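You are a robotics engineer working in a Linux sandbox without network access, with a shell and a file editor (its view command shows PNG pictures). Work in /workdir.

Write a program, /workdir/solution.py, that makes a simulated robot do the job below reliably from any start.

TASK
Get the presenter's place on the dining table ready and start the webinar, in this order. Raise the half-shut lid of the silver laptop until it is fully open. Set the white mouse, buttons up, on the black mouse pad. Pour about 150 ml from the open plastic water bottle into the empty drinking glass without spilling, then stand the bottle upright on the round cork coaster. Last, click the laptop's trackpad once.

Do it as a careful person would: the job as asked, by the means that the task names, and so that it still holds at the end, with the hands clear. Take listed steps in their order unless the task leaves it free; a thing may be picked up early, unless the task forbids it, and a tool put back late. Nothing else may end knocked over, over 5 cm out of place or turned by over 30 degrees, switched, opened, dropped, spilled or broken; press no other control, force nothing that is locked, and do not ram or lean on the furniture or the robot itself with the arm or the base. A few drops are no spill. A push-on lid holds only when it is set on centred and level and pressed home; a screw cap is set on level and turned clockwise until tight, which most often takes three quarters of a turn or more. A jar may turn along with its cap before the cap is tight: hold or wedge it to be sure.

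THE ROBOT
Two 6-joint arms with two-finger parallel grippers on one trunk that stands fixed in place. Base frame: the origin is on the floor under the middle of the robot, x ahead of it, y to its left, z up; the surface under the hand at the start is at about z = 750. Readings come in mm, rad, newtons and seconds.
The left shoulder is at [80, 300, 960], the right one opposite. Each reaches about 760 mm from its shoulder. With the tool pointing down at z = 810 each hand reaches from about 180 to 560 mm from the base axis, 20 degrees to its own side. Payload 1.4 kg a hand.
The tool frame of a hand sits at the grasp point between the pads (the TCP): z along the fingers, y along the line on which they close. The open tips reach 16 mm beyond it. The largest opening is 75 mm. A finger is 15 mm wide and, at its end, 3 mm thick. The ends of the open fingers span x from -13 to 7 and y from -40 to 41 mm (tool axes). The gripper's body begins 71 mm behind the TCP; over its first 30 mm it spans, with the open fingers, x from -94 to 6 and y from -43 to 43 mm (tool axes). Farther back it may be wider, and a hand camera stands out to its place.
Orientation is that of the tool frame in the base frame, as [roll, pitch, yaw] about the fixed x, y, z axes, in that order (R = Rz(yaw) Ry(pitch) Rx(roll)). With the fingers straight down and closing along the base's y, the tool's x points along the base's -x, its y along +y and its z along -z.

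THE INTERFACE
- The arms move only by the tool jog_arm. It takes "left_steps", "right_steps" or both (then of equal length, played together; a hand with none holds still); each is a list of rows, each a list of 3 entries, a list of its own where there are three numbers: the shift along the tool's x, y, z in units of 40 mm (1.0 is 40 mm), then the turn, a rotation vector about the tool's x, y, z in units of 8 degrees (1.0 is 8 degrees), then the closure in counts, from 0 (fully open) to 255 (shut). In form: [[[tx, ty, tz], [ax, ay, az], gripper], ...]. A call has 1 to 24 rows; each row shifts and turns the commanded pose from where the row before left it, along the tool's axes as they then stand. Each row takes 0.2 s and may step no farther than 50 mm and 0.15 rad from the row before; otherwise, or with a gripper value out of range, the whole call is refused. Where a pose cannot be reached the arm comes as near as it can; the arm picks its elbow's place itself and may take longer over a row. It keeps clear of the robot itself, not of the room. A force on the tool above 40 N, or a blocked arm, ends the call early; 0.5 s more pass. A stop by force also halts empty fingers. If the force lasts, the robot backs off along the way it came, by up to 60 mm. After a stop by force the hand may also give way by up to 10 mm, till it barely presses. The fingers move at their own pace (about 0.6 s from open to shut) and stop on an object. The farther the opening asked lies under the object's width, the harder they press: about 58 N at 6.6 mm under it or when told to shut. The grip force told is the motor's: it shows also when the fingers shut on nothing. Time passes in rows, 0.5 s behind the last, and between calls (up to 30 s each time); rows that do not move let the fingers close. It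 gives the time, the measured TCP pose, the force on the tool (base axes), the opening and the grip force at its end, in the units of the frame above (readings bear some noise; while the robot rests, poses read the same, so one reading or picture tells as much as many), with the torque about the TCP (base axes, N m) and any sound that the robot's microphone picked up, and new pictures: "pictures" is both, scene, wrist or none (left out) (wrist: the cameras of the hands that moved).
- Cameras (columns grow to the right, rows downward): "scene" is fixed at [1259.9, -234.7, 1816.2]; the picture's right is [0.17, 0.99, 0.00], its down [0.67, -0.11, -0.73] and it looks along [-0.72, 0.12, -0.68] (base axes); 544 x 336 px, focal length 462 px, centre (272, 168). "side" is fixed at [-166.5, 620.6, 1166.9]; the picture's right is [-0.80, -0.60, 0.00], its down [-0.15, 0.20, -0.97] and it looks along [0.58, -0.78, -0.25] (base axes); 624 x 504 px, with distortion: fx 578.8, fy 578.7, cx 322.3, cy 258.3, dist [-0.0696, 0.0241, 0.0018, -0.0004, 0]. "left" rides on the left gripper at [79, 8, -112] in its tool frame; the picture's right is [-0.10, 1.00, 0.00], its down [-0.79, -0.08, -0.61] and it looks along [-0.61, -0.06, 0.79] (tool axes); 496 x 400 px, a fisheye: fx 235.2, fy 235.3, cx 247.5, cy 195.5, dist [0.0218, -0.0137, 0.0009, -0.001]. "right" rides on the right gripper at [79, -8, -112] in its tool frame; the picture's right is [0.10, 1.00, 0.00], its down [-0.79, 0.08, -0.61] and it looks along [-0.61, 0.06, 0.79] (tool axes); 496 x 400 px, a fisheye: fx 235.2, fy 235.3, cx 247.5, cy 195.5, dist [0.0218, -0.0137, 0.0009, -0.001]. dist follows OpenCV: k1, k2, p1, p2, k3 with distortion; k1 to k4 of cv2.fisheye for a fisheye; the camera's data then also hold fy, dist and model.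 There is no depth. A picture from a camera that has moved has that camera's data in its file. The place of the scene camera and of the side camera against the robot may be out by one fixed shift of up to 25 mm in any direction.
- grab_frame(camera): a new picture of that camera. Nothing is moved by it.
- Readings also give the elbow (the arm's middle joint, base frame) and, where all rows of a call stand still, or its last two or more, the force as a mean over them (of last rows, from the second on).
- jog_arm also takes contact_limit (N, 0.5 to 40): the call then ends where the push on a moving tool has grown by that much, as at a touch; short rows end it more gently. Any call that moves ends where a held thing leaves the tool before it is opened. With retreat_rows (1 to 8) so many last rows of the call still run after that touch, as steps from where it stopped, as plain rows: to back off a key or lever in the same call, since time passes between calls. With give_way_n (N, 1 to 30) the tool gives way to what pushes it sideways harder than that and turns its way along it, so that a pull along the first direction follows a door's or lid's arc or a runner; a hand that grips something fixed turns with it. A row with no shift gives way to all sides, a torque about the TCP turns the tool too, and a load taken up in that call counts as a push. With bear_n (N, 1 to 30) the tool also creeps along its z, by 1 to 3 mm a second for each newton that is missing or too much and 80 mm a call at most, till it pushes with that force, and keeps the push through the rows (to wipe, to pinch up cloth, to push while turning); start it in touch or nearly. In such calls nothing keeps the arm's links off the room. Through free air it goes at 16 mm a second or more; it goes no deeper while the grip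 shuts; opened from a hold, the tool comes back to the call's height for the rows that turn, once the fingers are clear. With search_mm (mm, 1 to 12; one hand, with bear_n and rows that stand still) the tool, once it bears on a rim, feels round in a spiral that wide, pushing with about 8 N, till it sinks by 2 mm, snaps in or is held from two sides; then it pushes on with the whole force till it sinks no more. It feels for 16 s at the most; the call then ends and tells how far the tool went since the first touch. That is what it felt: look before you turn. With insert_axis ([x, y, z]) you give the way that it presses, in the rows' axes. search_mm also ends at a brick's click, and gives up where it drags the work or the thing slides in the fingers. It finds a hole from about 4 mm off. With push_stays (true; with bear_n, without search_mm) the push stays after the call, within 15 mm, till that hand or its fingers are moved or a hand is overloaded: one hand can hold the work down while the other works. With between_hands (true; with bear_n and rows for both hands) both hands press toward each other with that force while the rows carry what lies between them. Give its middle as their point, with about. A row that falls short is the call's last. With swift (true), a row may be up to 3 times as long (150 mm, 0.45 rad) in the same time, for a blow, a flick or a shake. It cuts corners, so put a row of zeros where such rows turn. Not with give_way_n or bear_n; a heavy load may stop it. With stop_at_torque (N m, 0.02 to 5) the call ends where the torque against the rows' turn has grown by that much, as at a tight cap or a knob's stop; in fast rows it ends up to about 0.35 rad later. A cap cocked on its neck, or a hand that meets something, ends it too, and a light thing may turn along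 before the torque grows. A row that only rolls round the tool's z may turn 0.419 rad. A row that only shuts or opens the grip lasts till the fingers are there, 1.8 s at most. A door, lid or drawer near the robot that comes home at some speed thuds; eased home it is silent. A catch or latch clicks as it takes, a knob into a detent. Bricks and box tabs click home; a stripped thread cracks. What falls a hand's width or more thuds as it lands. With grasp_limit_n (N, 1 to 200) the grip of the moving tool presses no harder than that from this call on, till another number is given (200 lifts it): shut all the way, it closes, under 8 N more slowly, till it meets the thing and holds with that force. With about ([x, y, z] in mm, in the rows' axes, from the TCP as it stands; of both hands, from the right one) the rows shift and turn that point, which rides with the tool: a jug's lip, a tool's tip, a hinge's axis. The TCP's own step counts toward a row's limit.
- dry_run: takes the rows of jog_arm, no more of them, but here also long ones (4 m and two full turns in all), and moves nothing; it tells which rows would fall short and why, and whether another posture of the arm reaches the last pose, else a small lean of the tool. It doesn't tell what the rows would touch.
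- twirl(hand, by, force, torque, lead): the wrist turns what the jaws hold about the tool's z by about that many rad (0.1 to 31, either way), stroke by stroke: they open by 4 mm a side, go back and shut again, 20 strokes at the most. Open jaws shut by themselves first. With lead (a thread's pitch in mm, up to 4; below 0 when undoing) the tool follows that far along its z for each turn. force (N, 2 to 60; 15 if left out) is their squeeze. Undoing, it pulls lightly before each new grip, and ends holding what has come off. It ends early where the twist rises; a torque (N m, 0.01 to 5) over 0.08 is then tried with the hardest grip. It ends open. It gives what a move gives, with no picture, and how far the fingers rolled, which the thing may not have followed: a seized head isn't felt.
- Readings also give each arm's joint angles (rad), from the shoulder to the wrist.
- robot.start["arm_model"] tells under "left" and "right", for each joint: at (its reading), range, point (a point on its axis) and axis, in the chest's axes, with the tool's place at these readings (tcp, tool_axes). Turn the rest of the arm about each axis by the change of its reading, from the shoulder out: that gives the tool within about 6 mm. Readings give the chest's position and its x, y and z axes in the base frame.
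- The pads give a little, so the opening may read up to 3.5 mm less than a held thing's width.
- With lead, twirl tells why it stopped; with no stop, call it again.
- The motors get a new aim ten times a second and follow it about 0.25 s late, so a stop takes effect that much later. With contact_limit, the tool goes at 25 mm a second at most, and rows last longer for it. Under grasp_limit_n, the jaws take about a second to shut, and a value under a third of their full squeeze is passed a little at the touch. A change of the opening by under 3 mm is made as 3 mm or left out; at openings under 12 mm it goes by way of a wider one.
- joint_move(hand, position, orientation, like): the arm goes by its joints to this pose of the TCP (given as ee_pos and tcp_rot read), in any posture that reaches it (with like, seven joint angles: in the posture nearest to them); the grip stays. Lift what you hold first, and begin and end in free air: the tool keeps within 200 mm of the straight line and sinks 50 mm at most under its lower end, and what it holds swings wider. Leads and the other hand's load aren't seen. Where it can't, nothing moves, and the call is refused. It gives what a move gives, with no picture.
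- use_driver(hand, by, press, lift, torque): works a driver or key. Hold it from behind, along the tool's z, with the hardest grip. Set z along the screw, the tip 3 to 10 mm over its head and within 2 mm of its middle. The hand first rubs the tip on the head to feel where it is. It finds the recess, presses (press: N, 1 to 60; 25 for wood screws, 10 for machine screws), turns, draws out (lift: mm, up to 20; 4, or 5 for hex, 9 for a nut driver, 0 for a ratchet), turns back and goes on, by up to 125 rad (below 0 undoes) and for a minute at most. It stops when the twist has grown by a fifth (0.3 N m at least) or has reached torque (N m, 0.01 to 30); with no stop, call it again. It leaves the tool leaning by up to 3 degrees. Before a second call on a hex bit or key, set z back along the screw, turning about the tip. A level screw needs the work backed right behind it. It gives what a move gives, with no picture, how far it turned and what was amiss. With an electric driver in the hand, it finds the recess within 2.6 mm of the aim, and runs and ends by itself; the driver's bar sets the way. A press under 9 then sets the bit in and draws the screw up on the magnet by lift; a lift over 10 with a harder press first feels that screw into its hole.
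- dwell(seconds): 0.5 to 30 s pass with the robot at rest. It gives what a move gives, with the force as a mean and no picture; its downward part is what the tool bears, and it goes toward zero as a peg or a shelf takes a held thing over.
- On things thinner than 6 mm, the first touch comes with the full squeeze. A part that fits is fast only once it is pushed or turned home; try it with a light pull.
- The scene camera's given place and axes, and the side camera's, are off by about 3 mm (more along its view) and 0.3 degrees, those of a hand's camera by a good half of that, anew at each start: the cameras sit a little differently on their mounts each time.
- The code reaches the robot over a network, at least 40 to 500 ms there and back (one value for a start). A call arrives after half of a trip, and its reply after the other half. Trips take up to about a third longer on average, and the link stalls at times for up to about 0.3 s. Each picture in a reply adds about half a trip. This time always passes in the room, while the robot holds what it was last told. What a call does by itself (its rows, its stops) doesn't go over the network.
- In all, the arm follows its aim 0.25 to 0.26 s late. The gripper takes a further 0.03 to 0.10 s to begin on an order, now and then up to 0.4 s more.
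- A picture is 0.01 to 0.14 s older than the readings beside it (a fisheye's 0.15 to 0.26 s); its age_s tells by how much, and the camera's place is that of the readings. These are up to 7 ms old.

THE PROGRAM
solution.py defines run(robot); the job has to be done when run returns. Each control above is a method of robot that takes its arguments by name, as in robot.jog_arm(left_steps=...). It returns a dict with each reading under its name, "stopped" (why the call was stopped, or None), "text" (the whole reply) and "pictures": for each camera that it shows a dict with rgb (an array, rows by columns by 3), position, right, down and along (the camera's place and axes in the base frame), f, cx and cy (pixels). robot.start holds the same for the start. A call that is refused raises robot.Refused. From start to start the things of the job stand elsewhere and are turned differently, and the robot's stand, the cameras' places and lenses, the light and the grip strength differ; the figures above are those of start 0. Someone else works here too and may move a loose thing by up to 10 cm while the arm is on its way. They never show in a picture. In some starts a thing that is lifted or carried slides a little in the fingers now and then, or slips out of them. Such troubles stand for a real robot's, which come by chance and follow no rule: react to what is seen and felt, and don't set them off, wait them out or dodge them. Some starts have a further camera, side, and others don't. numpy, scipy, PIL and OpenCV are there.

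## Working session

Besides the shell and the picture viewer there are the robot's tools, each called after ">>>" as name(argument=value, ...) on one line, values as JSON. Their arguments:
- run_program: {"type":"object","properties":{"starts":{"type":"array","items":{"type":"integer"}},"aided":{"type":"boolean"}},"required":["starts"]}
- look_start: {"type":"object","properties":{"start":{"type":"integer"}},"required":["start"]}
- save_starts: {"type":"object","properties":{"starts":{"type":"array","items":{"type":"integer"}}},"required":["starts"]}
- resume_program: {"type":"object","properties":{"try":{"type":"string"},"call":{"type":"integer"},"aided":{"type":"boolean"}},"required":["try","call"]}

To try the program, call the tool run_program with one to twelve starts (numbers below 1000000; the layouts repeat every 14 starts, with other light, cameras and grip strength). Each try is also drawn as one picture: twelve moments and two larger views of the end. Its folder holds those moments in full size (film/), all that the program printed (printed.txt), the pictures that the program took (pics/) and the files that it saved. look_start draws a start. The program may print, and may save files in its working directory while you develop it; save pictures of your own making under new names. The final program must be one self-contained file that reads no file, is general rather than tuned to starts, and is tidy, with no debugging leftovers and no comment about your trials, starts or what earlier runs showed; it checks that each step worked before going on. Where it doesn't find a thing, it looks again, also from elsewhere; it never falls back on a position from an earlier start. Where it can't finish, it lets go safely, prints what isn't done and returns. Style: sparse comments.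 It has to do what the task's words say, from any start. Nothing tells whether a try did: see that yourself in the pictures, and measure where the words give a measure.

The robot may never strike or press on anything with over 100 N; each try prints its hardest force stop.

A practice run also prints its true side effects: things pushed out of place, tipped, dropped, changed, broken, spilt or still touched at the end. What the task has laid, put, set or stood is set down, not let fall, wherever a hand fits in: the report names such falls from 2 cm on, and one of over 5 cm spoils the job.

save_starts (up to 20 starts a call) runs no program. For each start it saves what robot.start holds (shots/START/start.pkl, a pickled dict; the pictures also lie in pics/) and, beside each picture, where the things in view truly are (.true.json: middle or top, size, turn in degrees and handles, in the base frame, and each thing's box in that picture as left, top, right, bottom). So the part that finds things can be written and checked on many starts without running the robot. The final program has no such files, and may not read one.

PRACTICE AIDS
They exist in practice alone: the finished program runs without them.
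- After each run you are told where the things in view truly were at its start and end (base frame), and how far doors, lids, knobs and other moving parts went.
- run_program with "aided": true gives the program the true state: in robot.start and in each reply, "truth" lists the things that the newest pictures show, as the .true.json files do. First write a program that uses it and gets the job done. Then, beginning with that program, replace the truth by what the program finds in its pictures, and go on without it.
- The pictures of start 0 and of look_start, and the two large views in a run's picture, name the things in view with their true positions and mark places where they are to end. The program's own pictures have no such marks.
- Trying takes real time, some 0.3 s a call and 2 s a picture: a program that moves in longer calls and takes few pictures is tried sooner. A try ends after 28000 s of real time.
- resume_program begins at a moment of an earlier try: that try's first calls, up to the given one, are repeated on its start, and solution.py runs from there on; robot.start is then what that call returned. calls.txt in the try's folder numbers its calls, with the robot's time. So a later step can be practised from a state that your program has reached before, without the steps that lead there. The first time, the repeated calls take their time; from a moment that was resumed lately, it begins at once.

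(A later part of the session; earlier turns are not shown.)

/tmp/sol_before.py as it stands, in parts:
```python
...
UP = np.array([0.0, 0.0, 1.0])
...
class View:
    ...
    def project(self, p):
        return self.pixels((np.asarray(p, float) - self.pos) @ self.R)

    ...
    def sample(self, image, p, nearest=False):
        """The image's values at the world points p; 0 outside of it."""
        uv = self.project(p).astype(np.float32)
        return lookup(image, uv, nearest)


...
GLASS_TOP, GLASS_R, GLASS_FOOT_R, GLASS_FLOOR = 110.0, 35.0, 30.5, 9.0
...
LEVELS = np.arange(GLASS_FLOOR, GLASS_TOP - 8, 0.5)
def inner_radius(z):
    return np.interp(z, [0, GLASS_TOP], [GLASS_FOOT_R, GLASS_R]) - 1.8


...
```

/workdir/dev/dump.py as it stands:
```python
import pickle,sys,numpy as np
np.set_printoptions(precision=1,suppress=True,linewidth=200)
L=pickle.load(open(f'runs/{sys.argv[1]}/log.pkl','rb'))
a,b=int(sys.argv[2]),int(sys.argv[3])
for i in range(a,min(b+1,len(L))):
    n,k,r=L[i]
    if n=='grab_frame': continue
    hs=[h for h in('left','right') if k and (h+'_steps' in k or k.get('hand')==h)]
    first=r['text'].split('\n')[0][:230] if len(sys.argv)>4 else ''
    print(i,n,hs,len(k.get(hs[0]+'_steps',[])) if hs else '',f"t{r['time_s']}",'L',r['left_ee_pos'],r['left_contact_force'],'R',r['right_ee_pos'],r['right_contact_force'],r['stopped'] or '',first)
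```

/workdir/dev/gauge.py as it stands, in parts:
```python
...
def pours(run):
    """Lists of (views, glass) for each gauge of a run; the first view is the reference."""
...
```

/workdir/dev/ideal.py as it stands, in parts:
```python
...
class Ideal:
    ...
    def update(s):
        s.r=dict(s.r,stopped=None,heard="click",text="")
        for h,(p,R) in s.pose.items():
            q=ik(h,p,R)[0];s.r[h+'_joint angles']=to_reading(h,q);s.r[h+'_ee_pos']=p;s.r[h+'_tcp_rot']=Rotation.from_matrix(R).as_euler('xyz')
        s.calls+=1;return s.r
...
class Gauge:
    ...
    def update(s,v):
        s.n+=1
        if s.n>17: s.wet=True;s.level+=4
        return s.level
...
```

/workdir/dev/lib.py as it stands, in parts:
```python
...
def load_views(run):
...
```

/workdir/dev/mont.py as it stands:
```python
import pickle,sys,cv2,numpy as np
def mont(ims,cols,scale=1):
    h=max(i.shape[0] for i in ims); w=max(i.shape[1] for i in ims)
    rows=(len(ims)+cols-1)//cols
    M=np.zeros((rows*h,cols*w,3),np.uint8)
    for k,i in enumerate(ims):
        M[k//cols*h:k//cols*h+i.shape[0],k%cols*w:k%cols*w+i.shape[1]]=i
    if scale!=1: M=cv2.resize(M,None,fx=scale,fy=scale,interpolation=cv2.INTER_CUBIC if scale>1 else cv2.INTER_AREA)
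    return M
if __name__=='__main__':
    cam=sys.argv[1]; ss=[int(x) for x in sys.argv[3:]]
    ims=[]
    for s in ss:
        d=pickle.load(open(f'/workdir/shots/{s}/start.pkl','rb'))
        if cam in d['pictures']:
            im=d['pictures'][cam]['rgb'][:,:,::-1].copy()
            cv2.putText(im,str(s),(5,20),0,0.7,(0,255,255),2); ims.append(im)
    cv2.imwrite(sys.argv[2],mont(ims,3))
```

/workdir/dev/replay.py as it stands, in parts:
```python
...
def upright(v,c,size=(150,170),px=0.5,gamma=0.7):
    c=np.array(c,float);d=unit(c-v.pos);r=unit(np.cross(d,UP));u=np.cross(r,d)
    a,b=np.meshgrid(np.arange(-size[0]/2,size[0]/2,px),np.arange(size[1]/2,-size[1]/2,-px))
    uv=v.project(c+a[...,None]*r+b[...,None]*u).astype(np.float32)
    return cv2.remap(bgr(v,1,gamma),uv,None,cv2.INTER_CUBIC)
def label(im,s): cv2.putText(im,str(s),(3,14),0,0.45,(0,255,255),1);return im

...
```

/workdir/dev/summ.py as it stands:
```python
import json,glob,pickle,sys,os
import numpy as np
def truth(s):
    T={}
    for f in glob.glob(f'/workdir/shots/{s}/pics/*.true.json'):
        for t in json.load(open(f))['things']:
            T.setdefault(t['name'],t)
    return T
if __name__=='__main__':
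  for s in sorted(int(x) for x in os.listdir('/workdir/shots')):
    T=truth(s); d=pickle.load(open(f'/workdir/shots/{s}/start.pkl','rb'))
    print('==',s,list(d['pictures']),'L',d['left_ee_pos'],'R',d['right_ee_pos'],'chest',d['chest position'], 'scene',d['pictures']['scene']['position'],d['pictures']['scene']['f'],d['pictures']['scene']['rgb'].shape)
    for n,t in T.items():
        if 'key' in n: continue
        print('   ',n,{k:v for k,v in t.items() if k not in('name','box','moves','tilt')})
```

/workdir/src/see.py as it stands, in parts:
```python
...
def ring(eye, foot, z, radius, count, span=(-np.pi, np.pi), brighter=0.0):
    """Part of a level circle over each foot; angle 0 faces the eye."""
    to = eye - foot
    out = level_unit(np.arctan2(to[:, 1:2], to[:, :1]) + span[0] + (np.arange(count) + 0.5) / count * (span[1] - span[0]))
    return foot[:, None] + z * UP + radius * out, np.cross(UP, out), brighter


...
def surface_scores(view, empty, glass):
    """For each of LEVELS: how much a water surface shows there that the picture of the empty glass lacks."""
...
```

```bash
cd /workdir; cut -c1-200 runs/026_start100/trace.txt | tail -8; echo; cut -c1-200 runs/026_start104/trace.txt | sed -n '/^1[1-9][0-9]/,$p'; echo; grep -E "update|plan_pour|sight_grip" runs/026_start106/trace.txt | cut -c1-100; grep -A8 -B8 "not over" runs/026_start105/trace.txt | cut -c1-200| head -30; grep -E "HEARD|STOP" runs/026*/trace.txt | cut -c1-150
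```

```text
51 check ('laptop',) lap [507.  93.]; bot [ 447. -100.]; gla [ 240. -152.]; mou [239.   6.]; coa [ 345. -338.]; pad [ 911. -412.] [1s]
54 reach ('left', 'laptop') err [ 0.8  0.3 -0.7] [2s]
61 check ('laptop',) lap [505.  92.]; bot [ 447. -100.]; gla [ 240. -152.]; mou [239.   6.]; coa [ 345. -338.]; pad [ 911. -412.] [1s]
67 check ('laptop',) lap [505.  92.]; bot [ 447. -100.]; gla [ 240. -152.]; mou [239.   6.]; coa [ 345. -338.]; pad [ 911. -412.] [1s]
67 open_lid END t=93.4 [4s]
74 check ('mouse', 'pad') lap [505.  92.]; bot [ 447. -100.]; gla [ 240. -152.]; mou [238.   7.]; coa [ 345. -338.]; pad [ 912. -415.] [1s]
74 choose !! Trouble neither hand has room for the next move 
74 move_mouse !! Trouble neither hand has room for the next move 

114 check ('glass', 'bottle') lap [557.  -7.]; bot [ 554. -307.]; gla [ 423. -152.]; coa [ 310. -367.]; pad [325. 150.]; mou [316. 130.] [1s]
114 plan_bottle ['right', [0.31, 105.0, 14.0], -0.01, 0] [1s]
120 check () lap [557.  -7.]; bot [ 554. -307.]; gla [ 423. -152.]; coa [ 310. -367.]; pad [325. 150.]; mou [316. 130.] [1s]
125 check ('bottle',) lap [557.  -7.]; bot [ 554. -307.]; gla [ 423. -152.]; coa [ 310. -367.]; pad [325. 150.]; mou [316. 130.] [1s]
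132 check ('bottle',) lap [557.  -7.]; bot [ 555. -307.]; gla [ 423. -152.]; coa [ 310. -367.]; pad [325. 150.]; mou [316. 130.] [1s]
136 reach ('right', 'bottle') err [ 0.1  0.8 -1. ] [3s]
139 take ('right', 'bottle') gap 60.8 weigh 0.36 z 866 None [0s]
140 sight_grip 14.2 [103.1   5. ] tilt 7.2 load 0.36 [0s]
140 plan_pour [ 90. -60.] cost 2.3 eye [-99.8 208.3 154.9] [1s]
147 check () lap [557.  -7.]; gla [ 423. -152.]; coa [ 310. -367.]; pad [325. 150.]; mou [316. 130.] [1s]
148 carry err [ 2.5  0.9 -1.4] [1s]
153 check () lap [557.  -7.]; gla [ 423. -152.]; coa [ 310. -367.]; pad [325. 150.]; mou [316. 130.] [1s]
158 check !! Again the glass is out of sight ('glass',) lap [557.  -7.]; gla [ 423. -152.]; coa [ 310. -367.]; pad [325. 150.]; mou [316. 130.]
158 pour !! Again the glass is out of sight 
164 check () lap [557.  -7.]; gla [ 423. -152.]; coa [ 310. -367.]; pad [325. 150.]; mou [316. 130.] [1s]
180 seek ('glass',) lap [557.  -7.]; gla [338. 135.]; coa [ 310. -367.]; pad [325. 150.]; mou [316. 130.] [3s]
184 check ('glass',) lap [557.  -7.]; gla [338. 136.]; coa [ 310. -367.]; pad [325. 150.]; mou [316. 130.] [1s]
185 sight_grip 18.7 [99.7  2.6] tilt 4.5 load 0.40 [0s]
185 plan_pour !! Trouble there is no room to pour with the glass in view 
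185 pour !! Trouble there is no room to pour with the glass in view 
186 sight_grip 21.2 [95.7 -5.1] tilt 6.9 load 0.40 [0s]
187 carry err [-0.3  0.8  0.5] [0s]
191 check () lap [557.  -7.]; gla [338. 136.]; coa [ 310. -367.]; pad [325. 150.]; mou [316. 130.] [1s]
191 sight_grip 19.4 [102.9  12.6] tilt 1.6 load 0.40 [1s]
199 set_down [ 428. -244.  750.] [0s]
199 put_aside END t=283.0 [2s]

143 sight_grip 20.7 [100.7  13.3] tilt 5.1 load 0.48 [0s]
143 plan_pour [ 75. -30.] cost 2.5 eye [-126.7  214.9  151.6] [1s]
165 sight_grip 19.3 [102.   13.5] tilt 45.5 load 0.48 [0s]
168 update 9.0 wet False t 219.9 tilt None [0s]
170 update 9.0 wet False t 221.5 tilt None [0s]
172 update 9.0 wet False t 223.0 tilt None [0s]
174 update 9.0 wet False t 224.5 tilt None [0s]
176 update 9.0 wet False t 226.1 tilt None [0s]
178 update 9.0 wet False t 227.6 tilt None [0s]
180 update 9.0 wet False t 229.1 tilt None [0s]
182 update 9.0 wet False t 230.6 tilt None [0s]
184 update 9.0 wet False t 232.2 tilt None [0s]
186 update 9.0 wet False t 233.7 tilt None [0s]
188 update 9.0 wet False t 235.3 tilt None [0s]
190 update 9.0 wet False t 236.8 tilt None [0s]
192 update 9.0 wet False t 238.3 tilt None [0s]
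194 update 66.5 wet True t 239.9 tilt None [0s]
196 update 66.0 wet True t 242.0 tilt None [0s]
206 sight_grip 19.1 [101.6  13.7] tilt 0.9 load 0.57 [0s]
211 sight_grip 18.7 [102.   12.7] tilt 0.7 load 0.57 [1s]
241 update 60.5 wet True t 263.8 tilt None [0s]
243 update 60.5 wet True t 266.5 tilt None [0s]
245 pour END t=272.6 [13s]
252 check ('coaster',) lap [605.  93.]; gla [465. -71.]; coa [ 379. -220.]; pad [373. 251.]; mou [365. 230.] [1s]
253 sight_grip 21.9 [108.5  18. ] tilt 3.3 load 0.28 [0s]
254 carry err [3.6 2.2 2.8] [0s]
258 check () lap [605.  93.]; gla [465. -71.]; coa [ 379. -220.]; pad [373. 251.]; mou [365. 230.] [1s]
258 sight_grip 18.1 [106.2  13.6] tilt 3.5 load 0.28 [1s]
262 set_down !! Again the bottle is not over its place 
262 stand_bottle !! Again the bottle is not over its place 
267 check ('coaster',) lap [605.  93.]; gla [465. -71.]; coa [ 378. -220.]; pad [373. 251.]; mou [365. 230.] [1s]
268 sight_grip 19.3 [103.2  11.2] tilt 4.8 load 0.28 [0s]
270 carry err [-2.9  0.3 -0. ] [0s]
274 check () lap [605.  93.]; gla [465. -71.]; coa [ 378. -220.]; pad [373. 251.]; mou [365. 230.] [1s]
274 sight_grip 18.3 [105.7  13.1] tilt 0.9 load 0.21 [1s]
284 set_down [ 378.1 -220.1  756. ] [0s]
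288 check ('bottle',) lap [605.  93.]; gla [465. -71.]; coa [ 378. -220.]; pad [373. 251.]; mou [365. 230.]; bot [ 383. -220.] [1s]
288 stand_bottle END t=316.9 [4s]
runs/026_start101/trace.txt:319 HEARD click
runs/026_start102/trace.txt:292 HEARD click
runs/026_start103/trace.txt:296 HEARD click
runs/026_start105/trace.txt:315 HEARD click
runs/026_start106/trace.txt:243 HEARD click
runs/026_start107/trace.txt:294 HEARD click
runs/026_start108/trace.txt:306 HEARD click
runs/026_start109/trace.txt:282 HEARD click
```

```bash
cd /workdir; cat dev/ideal.py; cat dev/lib.py
```

```text
# the job on an ideal robot with perfect sight; usage: ideal.py layouts... [shift=name:seed]
exec(open('/workdir/dev/lib.py').read())
import traceback
class Ideal:
    class Refused(Exception): pass
    def __init__(s,n):
        s.start=load(n);s.r=dict(s.start);s.notes=[];s.calls=0;s.job=None;s.least=(999,'')
        s.pose={h:fk(h,from_reading(h,s.r[h+'_joint angles'])) for h in SIDE};s.update()
    def update(s):
        s.r=dict(s.r,stopped=None,heard="click",text="")
        for h,(p,R) in s.pose.items():
            q=ik(h,p,R)[0];s.r[h+'_joint angles']=to_reading(h,q);s.r[h+'_ee_pos']=p;s.r[h+'_tcp_rot']=Rotation.from_matrix(R).as_euler('xyz')
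        s.calls+=1;return s.r
    def joint_move(s,**k): return s.update()
    def jog_arm(s,**k):
        for h in SIDE:
            rows=k.get(h+'_steps')
            if not rows: continue
            assert len(rows)<=24
            p,R=s.pose[h]
            for t,w,g in rows:
                assert np.linalg.norm(t)*40<=50 and np.linalg.norm(w)*np.radians(8)<=0.15,(t,w)
                p=p+R@np.array(t)*40;R=R@expm(np.array(w)*np.radians(8))
            s.pose[h]=p,R;s.r['time_s']+=0.2*len(rows)+0.7
            gap=75*(1-g/255)
            if g==255 and 'grasp_limit_n' in k: gap={20:56,35:62}[k['grasp_limit_n']]
            elif g==255 and s.r[h+'_finger_gap']>50 and s.job.thing and s.job.hand==h: gap=s.r[h+'_finger_gap']
            s.r[h+'_finger_gap']=gap
        return s.update()
Rig.command=lambda s,h,q:q
Rig.pose=lambda s,h:s.told(h)
Rig.weigh=lambda s,h:0.4
Rig.look=Rig.snap=lambda s,n:None
Job.sight_grip=lambda s,v:1
class Gauge:
    def __init__(s,v,g,l): s.level,s.wet,s.n=l,False,0
    def update(s,v):
        s.n+=1
        if s.n>17: s.wet=True;s.level+=4
        return s.level
def simulate(n,moves={},verbose=False):
    rb=Ideal(n);job=rb.job=Job(rb);T=truth(n);at=job.at
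    def survey():
        for h in SIDE: rb.pose[h]=fk(h,mirrored(h,PARKED));job.rig.aim[h]=rb.pose[h]
        job.rig.read=rb.update();c=lambda n:np.r_[T[n]['centre'][:2],750.]
        at.update(laptop=laptop_from(T['laptop lid']).state,bottle=c('water bottle'),glass=c('drinking glass'),coaster=c('cork coaster'),
                  pad=np.r_[c('mouse pad'),np.radians(T['mouse pad']['yaw']+60)],mouse=np.r_[c('computer mouse'),np.radians(T['computer mouse']['yaw']+90)])
        for k,d in moves.items(): at[k][:2]+=d
        job.watch.places=GRID[::4,::4].reshape(-1,3)
    def check(*need):
        job.checks=getattr(job,'checks',0)+1
        for h in SIDE:
            L=job.world.laptop;p=job.rig.pose(h)[0];d=p-L.hinge
            if abs(job.rig.gap(h)-FORK_GAP)<1 and abs(abs(d@L.along)-148)<5: at['laptop'][3]=max(at['laptop'][3],fork_angle(L,p)-0.1)
        return {k:None for k in job.rig.slack}
    job.watch.survey=survey;job.watch.check=check
    out=[]
    for name in ('choose','plan_bottle','plan_pour'):
        def wrap(f,name=name):
            def g(*a):
                r=f(*a);out.append('%s eye%s cost %.0f sc %.0f'%(np.degrees(r[:2]).round(),((lambda p,R:p+R@CAMERA_AT)(*fk(other_hand(job.hand),r[2][0][1]))-at['glass']).round(),r[2][0][0],max(s for s,t,p in rank_pours(job.world,job.hand,job.grip) if (t,p)==r[:2])) if name=='plan_pour' else r[0][0]+(str(GRIPS.index(r[1])) if name=='plan_bottle' else ''));return r
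            return g
        setattr(job,name,wrap(getattr(job,name)))
    t0=time.time();tight=[]
    def follow(hand,path,*a,**k):
        c=job.world.clearance(hand,densify(path),skip=('beyond',),slack={'table':15});z=fk(hand,densify(path))[0][:,2];tight.append('%.0f'%c.min()+('*' if c.min()<min(c[0],c[-1],25)-3 else '')+(f'^{z.max()-max(z[0],z[-1]):.0f}' if job.thing and hand==job.hand and z.max()>max(z[0],z[-1])+8 else ''));return Watch.follow(job.watch,hand,path,*a,**k)
    job.watch.follow=follow
    try:
        job.work();job.finish()
    except (Trouble,Again) as e: out.append('!! '+str(e))
    print(n,moves,' '.join(out),'calls',rb.calls,'checks',job.checks,'t',round(rb.r['time_s']),'cpu',round(time.time()-t0),' '.join(tight),flush=True)
    return job
if __name__=='__main__':
    for n in sys.argv[1:]: simulate(int(n))
import sys,pickle,json,glob,os,time
for f in open('/workdir/src/ORDER').read().split():
    if os.path.exists(f'/workdir/src/{f}.py'): exec(compile(open(f'/workdir/src/{f}.py').read(),f'/workdir/src/{f}.py','exec'))
np.set_printoptions(precision=3,suppress=True,linewidth=200)
sys.path.insert(0,'/workdir/dev')
from summ import truth
from mont import mont
def load(s): return pickle.load(open(f'/workdir/shots/{s}/start.pkl','rb'))
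def draw(im,v,P,col=(0,255,0),sc=1,closed=False,dots=False):
    uv=(v.project(P)+0.5)*sc-0.5
    if dots:
        for p in uv.reshape(-1,2): cv2.circle(im,tuple(int(x) for x in np.round(p)),1,col,-1)
    else: cv2.polylines(im,[np.round(uv*16).astype(np.int32)],closed,col,1,cv2.LINE_AA,4)
def circ(c,r,z,n=48):
    a=np.linspace(0,2*np.pi,n); return np.stack([c[0]+r*np.cos(a),c[1]+r*np.sin(a),np.full(n,z)],-1)
def draw_truth(im,v,T,sc=1):
    if 'cork coaster' in T: draw(im,v,circ(T['cork coaster']['centre'],50,756),sc=sc)
    if 'water bottle' in T:
        c=T['water bottle']['centre']
        for r,z in((32,755),(14,963)): draw(im,v,circ(c,r,z),sc=sc)
    if 'drinking glass' in T:
        c=T['drinking glass']['centre']
        for r,z in((28,750),(35.5,860)): draw(im,v,circ(c,r,z),sc=sc)
    if 'computer mouse' in T:
        t=T['computer mouse'];R=rot(2,np.radians(t['yaw']));draw(im,v,np.array([[-29,-51,0],[29,-51,0],[29,51,0],[-29,51,0]])@R.T+t['centre'],sc=sc,closed=True)
    if 'laptop lid' in T:
        t=T['laptop lid'];a=unit(t['axis']);n=np.cross(UP,a);an=np.radians(t['now']);e=n*np.cos(an)+UP*np.sin(an);p=np.array(t['pivot'])
        def rect(e,p):
            c=[p-176*a,p+176*a,p+176*a+243*e,p-176*a+243*e,p-176*a]
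            return np.concatenate([np.linspace(c[i],c[i+1],20) for i in range(4)])
        draw(im,v,rect(e,p),sc=sc);draw(im,v,rect(n,p+[0,0,3]),sc=sc)
def load_views(run):
    log=pickle.load(open(f'/workdir/runs/{run}/log.pkl','rb'));V=[];last=None
    for n,(name,k,r) in enumerate(log):
        if 'left_joint angles' in r: last=r
        for c,p in r.get('pictures',{}).items():
            if c in SIDE:
                v=View(p,c,from_reading(c,last[c+'_joint angles']),0.45 if last[c+'_grasp_force']>5 and c=='right' and last[c+'_finger_gap']>40 else 0.,last[c+'_finger_gap'])
            else: v=View(p)
            v.name=c;v.truth=r.get('truth');v.reading=last;v.call=n
            V.append(v)
    return V
def bgr(v,sc=1,gamma=1):
    im=v.rgb[:,:,::-1].copy()
    if gamma!=1: im=(255*(im/255.)**gamma).astype(np.uint8)
    return cv2.resize(im,None,fx=sc,fy=sc,interpolation=cv2.INTER_CUBIC) if sc!=1 else im
class FakeRobot:
    def __init__(s,n): s.start=load(n)
def laptop_from(t):
    return Laptop(t['pivot'][0],t['pivot'][1],np.arctan2(t['axis'][1],t['axis'][0]),np.radians(t['now']))
def fake_world(s,after=True):
    g=Rig(FakeRobot(s));W=World(g);T=truth(s)
    W.laptop=laptop_from(T['laptop lid']);c=lambda n:np.r_[T[n]['centre'][:2],750.]
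    W.bottle,W.glass,W.coaster,W.pad=c('water bottle'),c('drinking glass'),c('cork coaster'),c('mouse pad')
    W.mouse=np.r_[c('computer mouse'),np.radians(T['computer mouse']['yaw']+90)]
    L=W.laptop;c=L.hinge+311*L.along-84*L.front;W.clutter=[(c,120,1150)]
    if after: W.laptop=Laptop(*L.state[:3],LID_OPEN);W.mouse[:2]=W.pad[:2]
    for h in SIDE:
        q=np.array([-0.3*SIDE[h],-0.5,1.95,1.2,0,0]);p,R=fk(h,q);g.read=dict(g.read);g.read[h+'_joint angles']=to_reading(h,q);g.read[h+'_ee_pos']=p;g.read[h+'_tcp_rot']=Rotation.from_matrix(R).as_euler('xyz')
    return W
```

```bash
cd /workdir; sed -n 30,60p dev/gauge.py; python3 dev/gauge.py 026_start106
```

```text
            P=circ(glass,inner_radius(levels[k-1]),750+levels[k-1],20)-v.pos;P=P*(np.linalg.norm(c-v.pos)/(P@d))[:,None]
            for x,y in zip((P@r+48)/px,(82.5-P@u)/px): cv2.circle(im,(int(x),int(y)),1,(0,0,255),-1)
        ims.append(label(im,f'{v.call} {levels[k-1] if k else ""}'))
    return ims
if __name__=='__main__':
    ims=[]
    for run in sys.argv[1:]:
        for V,glass in pours(run):
            g=Gauge(V[0],glass,GLASS_FLOOR);L=[];W=[]
            for v in V[1:]: L.append(g.update(v));W.append(g.wet)
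            k=W.index(True) if True in W else 0
            print(run,L[k:],[round(surface_scores(v,V[0],glass)[np.searchsorted(LEVELS,l)],1) for v,l in zip(V[k+1:],L[k:])],'dry max',round(max(surface_scores(v,V[0],glass).max() for v in V[1:max(k,2)]),2))
            ims+=strip(V,glass,L,[0]+list(np.linspace(k,len(V)-1,9).round().astype(int)))
    cv2.imwrite('view/a.png',mont(ims,10,1))
026_start106 [np.float64(66.5), np.float64(66.0)] [np.float64(1.8), np.float64(1.9)] dry max 0.08
```

View /workdir/view/a.png

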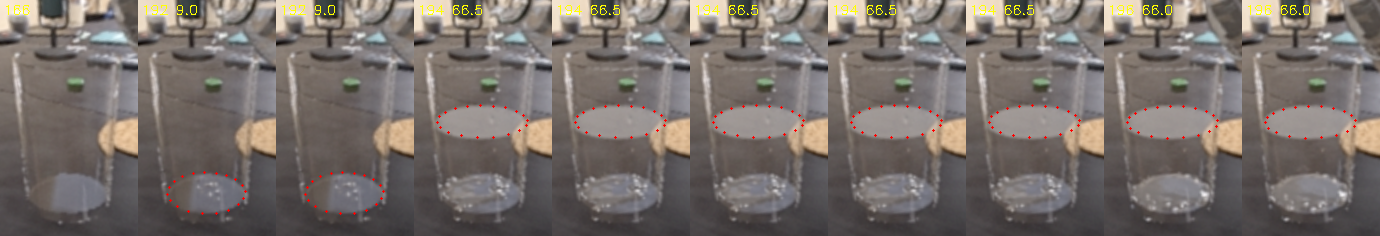

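```bash
cd /workdir; python3 - <<'E'
exec(open('/workdir/dev/gauge.py').read().split("if __name__")[0])
(V,glass),=pours('026_start106')
ims=[label(upright(v,glass+[0,0,100],(170,230),0.8),f'{v.call} t{v.t}') for v in V[:1]+V[-11:]]
cv2.imwrite('view/a.png',mont(ims,6,1))
E
python3 dev/dump.py 026_start106 183 200 | cut -c1-150
```

```text
183 jog_arm ['right'] 3 t232.2 L [307.0, -39.9, 892.0] [0.3, 0.0, 0.9] R [381.8, -232.3, 843.3] [-2.7, -2.2, -5.0]  
185 jog_arm ['right'] 3 t233.7 L [307.0, -39.9, 892.0] [0.4, 1.0, 1.3] R [381.8, -234.2, 842.4] [-1.5, -1.3, -4.7]  
187 jog_arm ['right'] 3 t235.3 L [307.0, -39.9, 892.0] [1.3, -0.3, 1.5] R [380.4, -235.9, 844.8] [-3.1, -2.4, -4.4]  
189 jog_arm ['right'] 3 t236.8 L [306.9, -39.9, 891.9] [0.9, 0.0, 1.3] R [379.3, -238.2, 847.8] [-2.8, -1.8, -5.3]  
191 jog_arm ['right'] 3 t238.3 L [306.9, -39.9, 891.9] [-0.8, 0.3, 0.8] R [379.9, -238.9, 851.3] [-2.8, -2.8, -4.9]  
193 jog_arm ['right'] 3 t239.9 L [306.9, -39.9, 891.9] [-0.1, -0.3, 0.3] R [380.2, -240.6, 854.9] [-3.4, -1.9, -4.4]  
195 jog_arm ['right'] 6 t242.0 L [306.8, -39.9, 891.8] [-0.1, 0.4, -0.2] R [385.2, -223.1, 859.1] [2.9, 2.1, -6.2]  
197 jog_arm ['right'] 2 t243.3 L [306.8, -39.9, 891.8] [-0.1, 0.3, 0.8] R [383.2, -226.0, 860.0] [2.4, 2.1, -6.5]  
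198 jog_arm ['right'] 23 t248.6 L [306.8, -40.0, 891.6] [0.3, 0.2, 0.3] R [387.3, -206.7, 881.6] [0.6, 1.3, -2.7]  
199 jog_arm ['left'] 3 t249.9 L [306.8, -40.0, 891.6] [0.1, 0.6, 0.9] R [387.2, -206.7, 881.5] [-0.2, 0.3, -2.3]  
200 jog_arm ['left'] 16 t254.1 L [435.8, 172.5, 1075.5] [3.1, -2.6, -0.6] R [387.1, -206.7, 881.3] [0.3, -0.2, -2.1]  
```

View /workdir/view/a.png

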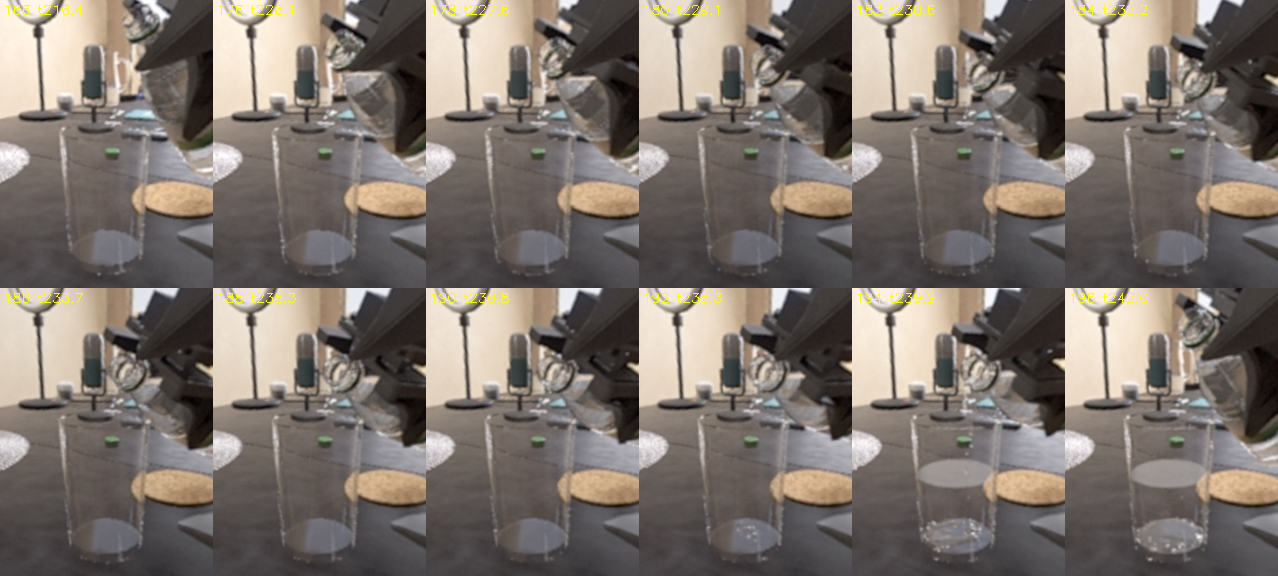

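```bash
cd /workdir; python3 - <<'E'
exec(open('/workdir/dev/gauge.py').read().split("if __name__")[0])
ims=[]
for run,glass,a in (('026_start106',[406,-123,750.],197),):
  for v in load_views(run):
    if v.call>a:
        uv=v.project(np.array(glass)+[0,0,55])
        if 20<uv[0]<v.w-20 and 20<uv[1]<v.h-20: ims.append(label(upright(v,np.array(glass)+[0,0,60],(130,170),0.65),f'{v.call} {v.name}'))
ims=ims[:12]
(V,glass),=pours('026_start102')
k=[v for v in V][-36::6]
ims+=[label(upright(v,glass+[0,0,60],(130,170),0.65),f'102 {v.call}') for v in k]
cv2.imwrite('view/a.png',mont(ims,6,1))
E
```

```text
(no output)
```

View /workdir/view/a.png

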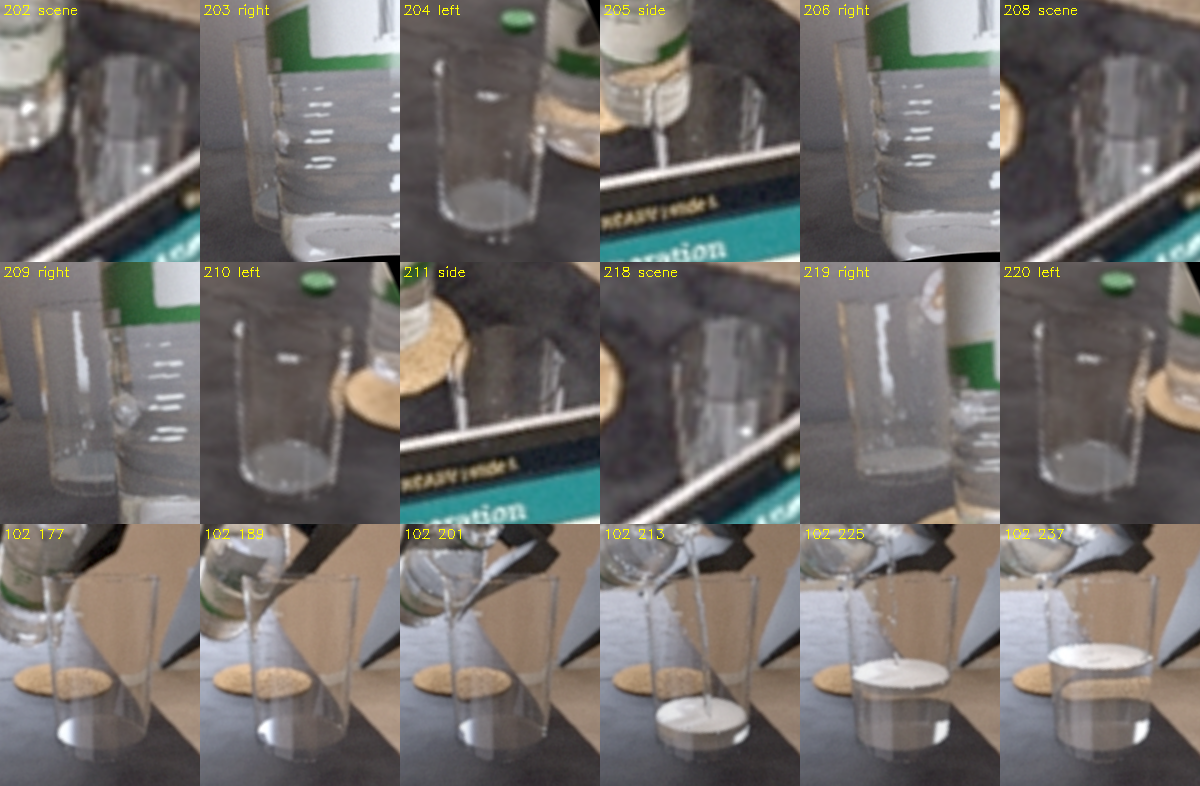

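```bash
cd /workdir; export OMP_NUM_THREADS=1 OPENBLAS_NUM_THREADS=1; cat > dev/g2.py <<'E'
exec(open('/workdir/dev/gauge.py').read().split("if __name__")[0])
for run in sorted(os.path.basename(p) for p in glob.glob('runs/02[056]_*')):
    if not os.path.exists(f'runs/{run}/notes.pkl'): continue
    for V,glass in pours(run):
        g=Gauge(V[0],glass,GLASS_FLOOR);tilt=45;rate=0;out=[];then=V[0].t;lev=9
        try:
          for v in V[1:]:
            tilt+=np.clip(0.045*(60.8-lev-3*rate),0.1,1.5) if g.wet else 2
            l=g.update(v);rate=max(l-lev,0)/max(v.t-then,.1);then=v.t;lev=l;s=surface_scores(v,V[0],glass)
            if g.wet: out.append((tilt,l,s[np.searchsorted(LEVELS,l)],LEVELS[s.argmax()],s[np.abs(LEVELS-l)>6].max()))
        except Again: pass
        if not out: print(run,'dry');continue
        o=np.array(out);t0=o[0,0]
        print(run[:3],run[9:],f'on {t0:.0f} n{len(o)} L@+0,2,4,6,8,10:',np.interp(t0+np.arange(0,11,2),o[:,0],o[:,1]).round().astype(int),f'end +{o[-1,0]-t0:.1f} {o[-1,1]} step {np.diff(o[:,1]).max():.0f} sc min {o[:,2].min():.1f} last {o[-1,2]:.1f} other {o[:,4].max():.1f}',[(a[1],a[3]) for a in o.tolist() if abs(a[1]-a[3])>5])
E
python3 dev/g2.py
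```

```text
020 43 on 81 n12 L@+0,2,4,6,8,10: [14 25 46 60 60 60] end +5.2 60.0 step 10 sc min 2.2 last 2.4 other 0.6 []
020 44 on 83 n14 L@+0,2,4,6,8,10: [14 27 50 61 61 61] end +4.7 61.0 step 9 sc min 1.7 last 2.0 other 0.8 []
020 46 on 83 n9 L@+0,2,4,6,8,10: [16 30 57 59 59 59] end +4.1 59.0 step 10 sc min 0.6 last 1.2 other 0.3 []
020 48 on 83 n10 L@+0,2,4,6,8,10: [14 31 57 60 60 60] end +4.1 59.5 step 10 sc min 2.5 last 2.8 other 1.1 []
020 49 on 79 n15 L@+0,2,4,6,8,10: [14 23 37 58 60 60] end +6.2 60.5 step 7 sc min 2.1 last 2.4 other 0.9 []
020 51 on 83 n18 L@+0,2,4,6,8,10: [10 21 46 60 60 60] end +5.5 60.0 step 12 sc min 1.4 last 1.6 other 1.2 []
020 54 on 81 n13 L@+0,2,4,6,8,10: [12 19 35 58 60 60] end +6.1 59.5 step 8 sc min 1.3 last 1.7 other 0.6 []
020 55 on 79 n12 L@+0,2,4,6,8,10: [11 21 40 60 60 60] end +5.7 60.0 step 10 sc min 1.5 last 1.9 other 1.0 []
025 43 on 81 n12 L@+0,2,4,6,8,10: [16 35 56 60 60 60] end +4.2 60.0 step 12 sc min 2.2 last 2.5 other 0.6 []
025 44 on 83 n14 L@+0,2,4,6,8,10: [12 31 54 60 60 60] end +4.7 59.5 step 11 sc min 1.1 last 1.9 other 0.9 []
025 46 on 83 n12 L@+0,2,4,6,8,10: [14 28 50 60 60 60] end +4.8 60.0 step 10 sc min 0.5 last 0.5 other 1.1 []
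025 56 on 77 n17 L@+0,2,4,6,8,10: [10 18 28 47 62 62] end +7.3 62.0 step 8 sc min 0.6 last 0.8 other 0.7 []
025 59 on 75 n15 L@+0,2,4,6,8,10: [12 18 27 47 61 61] end +7.6 61.0 step 8 sc min 1.9 last 1.9 other 0.7 []
025 61 on 75 n19 L@+0,2,4,6,8,10: [14 18 25 38 57 60] end +8.5 60.0 step 7 sc min 1.4 last 1.6 other 0.8 []
025 64 on 83 n14 L@+0,2,4,6,8,10: [18 35 60 60 60 60] end +4.1 60.5 step 9 sc min 2.4 last 2.6 other 0.8 []
025 66 on 79 n14 L@+0,2,4,6,8,10: [13 25 41 61 61 61] end +5.6 61.0 step 8 sc min 0.5 last 0.5 other 0.5 []
026 101 on 83 n18 L@+0,2,4,6,8,10: [14 27 57 62 62 62] end +4.7 62.0 step 10 sc min 1.3 last 1.3 other 0.7 []
026 102 on 79 n16 L@+0,2,4,6,8,10: [12 23 43 62 62 62] end +5.8 62.0 step 8 sc min 0.7 last 0.7 other 1.0 []
026 103 on 85 n15 L@+0,2,4,6,8,10: [16 45 61 61 61 61] end +3.9 61.0 step 10 sc min 2.1 last 2.4 other 0.7 []
026 105 on 83 n14 L@+0,2,4,6,8,10: [16 37 60 60 60 60] end +4.1 60.5 step 10 sc min 1.9 last 2.3 other 0.5 []
026 106 on 73 n2 L@+0,2,4,6,8,10: [66 66 66 66 66 66] end +0.1 66.0 step -0 sc min 1.8 last 1.9 other 0.5 []
026 107 on 83 n17 L@+0,2,4,6,8,10: [18 43 60 62 62 62] end +4.2 62.5 step 10 sc min 0.6 last 2.5 other 0.8 []
026 108 on 83 n16 L@+0,2,4,6,8,10: [12 25 49 61 61 61] end +5.3 61.0 step 10 sc min 1.4 last 2.3 other 0.8 []
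026 109 on 85 n16 L@+0,2,4,6,8,10: [16 41 61 61 61 61] end +4.0 61.0 step 12 sc min 1.3 last 1.3 other 0.9 []
```

```bash
cd /workdir; export OMP_NUM_THREADS=1 OPENBLAS_NUM_THREADS=1; cat > dev/g3.py <<'E'
exec(open('/workdir/dev/gauge.py').read().split("if __name__")[0])
def change(view,empty,glass):
    out=ring(view.pos,glass[None],0,1,13,(-0.9,0.9))[0]-glass
    pts=glass+LEVELS[:,None,None]*UP+inner_radius(LEVELS)[:,None,None]*out
    a,b=(v.sample(cv2.GaussianBlur(np.log(v.rgb.astype(np.float32)+25),(0,0),1.5),pts) for v in (view,empty))
    return np.abs(a-b).mean(-1).mean(1)
for run in sorted(os.path.basename(p) for p in glob.glob('runs/02[056]_*')):
    if not os.path.exists(f'runs/{run}/notes.pkl'): continue
    for V,glass in pours(run):
        c=change(V[-1],V[0],glass);d=change(V[10],V[0],glass);f=lambda c:[int(100*c[(LEVELS>=a)&(LEVELS<a+10)].mean()) for a in range(10,100,10)]
        print(run[:3],run[9:],f(c),' dry',f(d))
E
python3 dev/g3.py
```

```text
020 43 [11, 13, 22, 25, 21, 48, 43, 16, 14]  dry [11, 11, 11, 11, 11, 10, 12, 12, 16]
020 44 [42, 33, 24, 33, 33, 86, 87, 31, 7]  dry [9, 21, 27, 12, 5, 3, 3, 3, 6]
020 46 [23, 24, 24, 17, 25, 29, 18, 5, 20]  dry [6, 6, 6, 7, 7, 6, 6, 7, 18]
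020 48 [42, 41, 12, 12, 14, 86, 77, 17, 3]  dry [6, 6, 5, 5, 5, 5, 4, 4, 5]
020 49 [29, 25, 11, 10, 16, 68, 45, 8, 12]  dry [6, 8, 5, 5, 5, 6, 7, 11, 16]
020 51 [89, 78, 26, 24, 19, 47, 40, 7, 8]  dry [3, 3, 3, 3, 3, 4, 4, 4, 8]
020 54 [32, 28, 15, 16, 22, 41, 41, 9, 3]  dry [3, 3, 4, 5, 5, 5, 6, 6, 6]
020 55 [80, 75, 28, 15, 17, 69, 45, 7, 5]  dry [6, 6, 6, 5, 4, 4, 5, 5, 7]
025 43 [22, 23, 27, 29, 32, 66, 61, 29, 2]  dry [2, 2, 3, 3, 3, 3, 3, 3, 1]
025 44 [43, 44, 39, 39, 56, 102, 85, 18, 8]  dry [1, 1, 2, 3, 2, 1, 1, 1, 1]
025 46 [38, 26, 15, 30, 19, 18, 7, 7, 15]  dry [7, 2, 0, 1, 3, 3, 4, 6, 11]
025 56 [56, 29, 12, 12, 11, 17, 8, 11, 16]  dry [18, 10, 3, 1, 1, 1, 1, 7, 13]
025 59 [105, 102, 47, 28, 31, 68, 59, 32, 15]  dry [1, 2, 4, 2, 3, 2, 3, 4, 5]
025 61 [15, 13, 11, 13, 15, 59, 32, 4, 2]  dry [5, 5, 4, 4, 4, 5, 4, 4, 5]
025 64 [27, 28, 17, 11, 18, 82, 83, 35, 3]  dry [6, 6, 5, 5, 5, 5, 5, 5, 5]
025 66 [33, 36, 34, 34, 36, 38, 29, 10, 12]  dry [6, 6, 6, 6, 6, 7, 8, 8, 13]
026 101 [23, 21, 10, 8, 12, 26, 27, 14, 4]  dry [4, 3, 3, 3, 4, 4, 4, 5, 6]
026 102 [28, 18, 8, 26, 18, 9, 6, 4, 3]  dry [6, 2, 1, 1, 2, 1, 2, 4, 11]
026 103 [61, 39, 16, 18, 20, 33, 13, 13, 12]  dry [8, 2, 1, 2, 1, 3, 7, 8, 24]
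026 105 [22, 19, 13, 16, 26, 95, 90, 38, 8]  dry [5, 4, 5, 7, 4, 4, 5, 6, 7]
026 106 [15, 15, 11, 2, 2, 16, 43, 21, 2]  dry [12, 12, 12, 12, 11, 11, 11, 12, 11]
026 107 [64, 70, 28, 22, 20, 64, 61, 16, 10]  dry [5, 14, 3, 1, 1, 1, 2, 6, 9]
026 108 [51, 50, 53, 48, 49, 104, 105, 46, 20]  dry [6, 6, 5, 4, 4, 5, 5, 6, 7]
026 109 [44, 38, 14, 10, 9, 30, 25, 7, 8]  dry [3, 4, 3, 3, 3, 3, 3, 2, 4]
```

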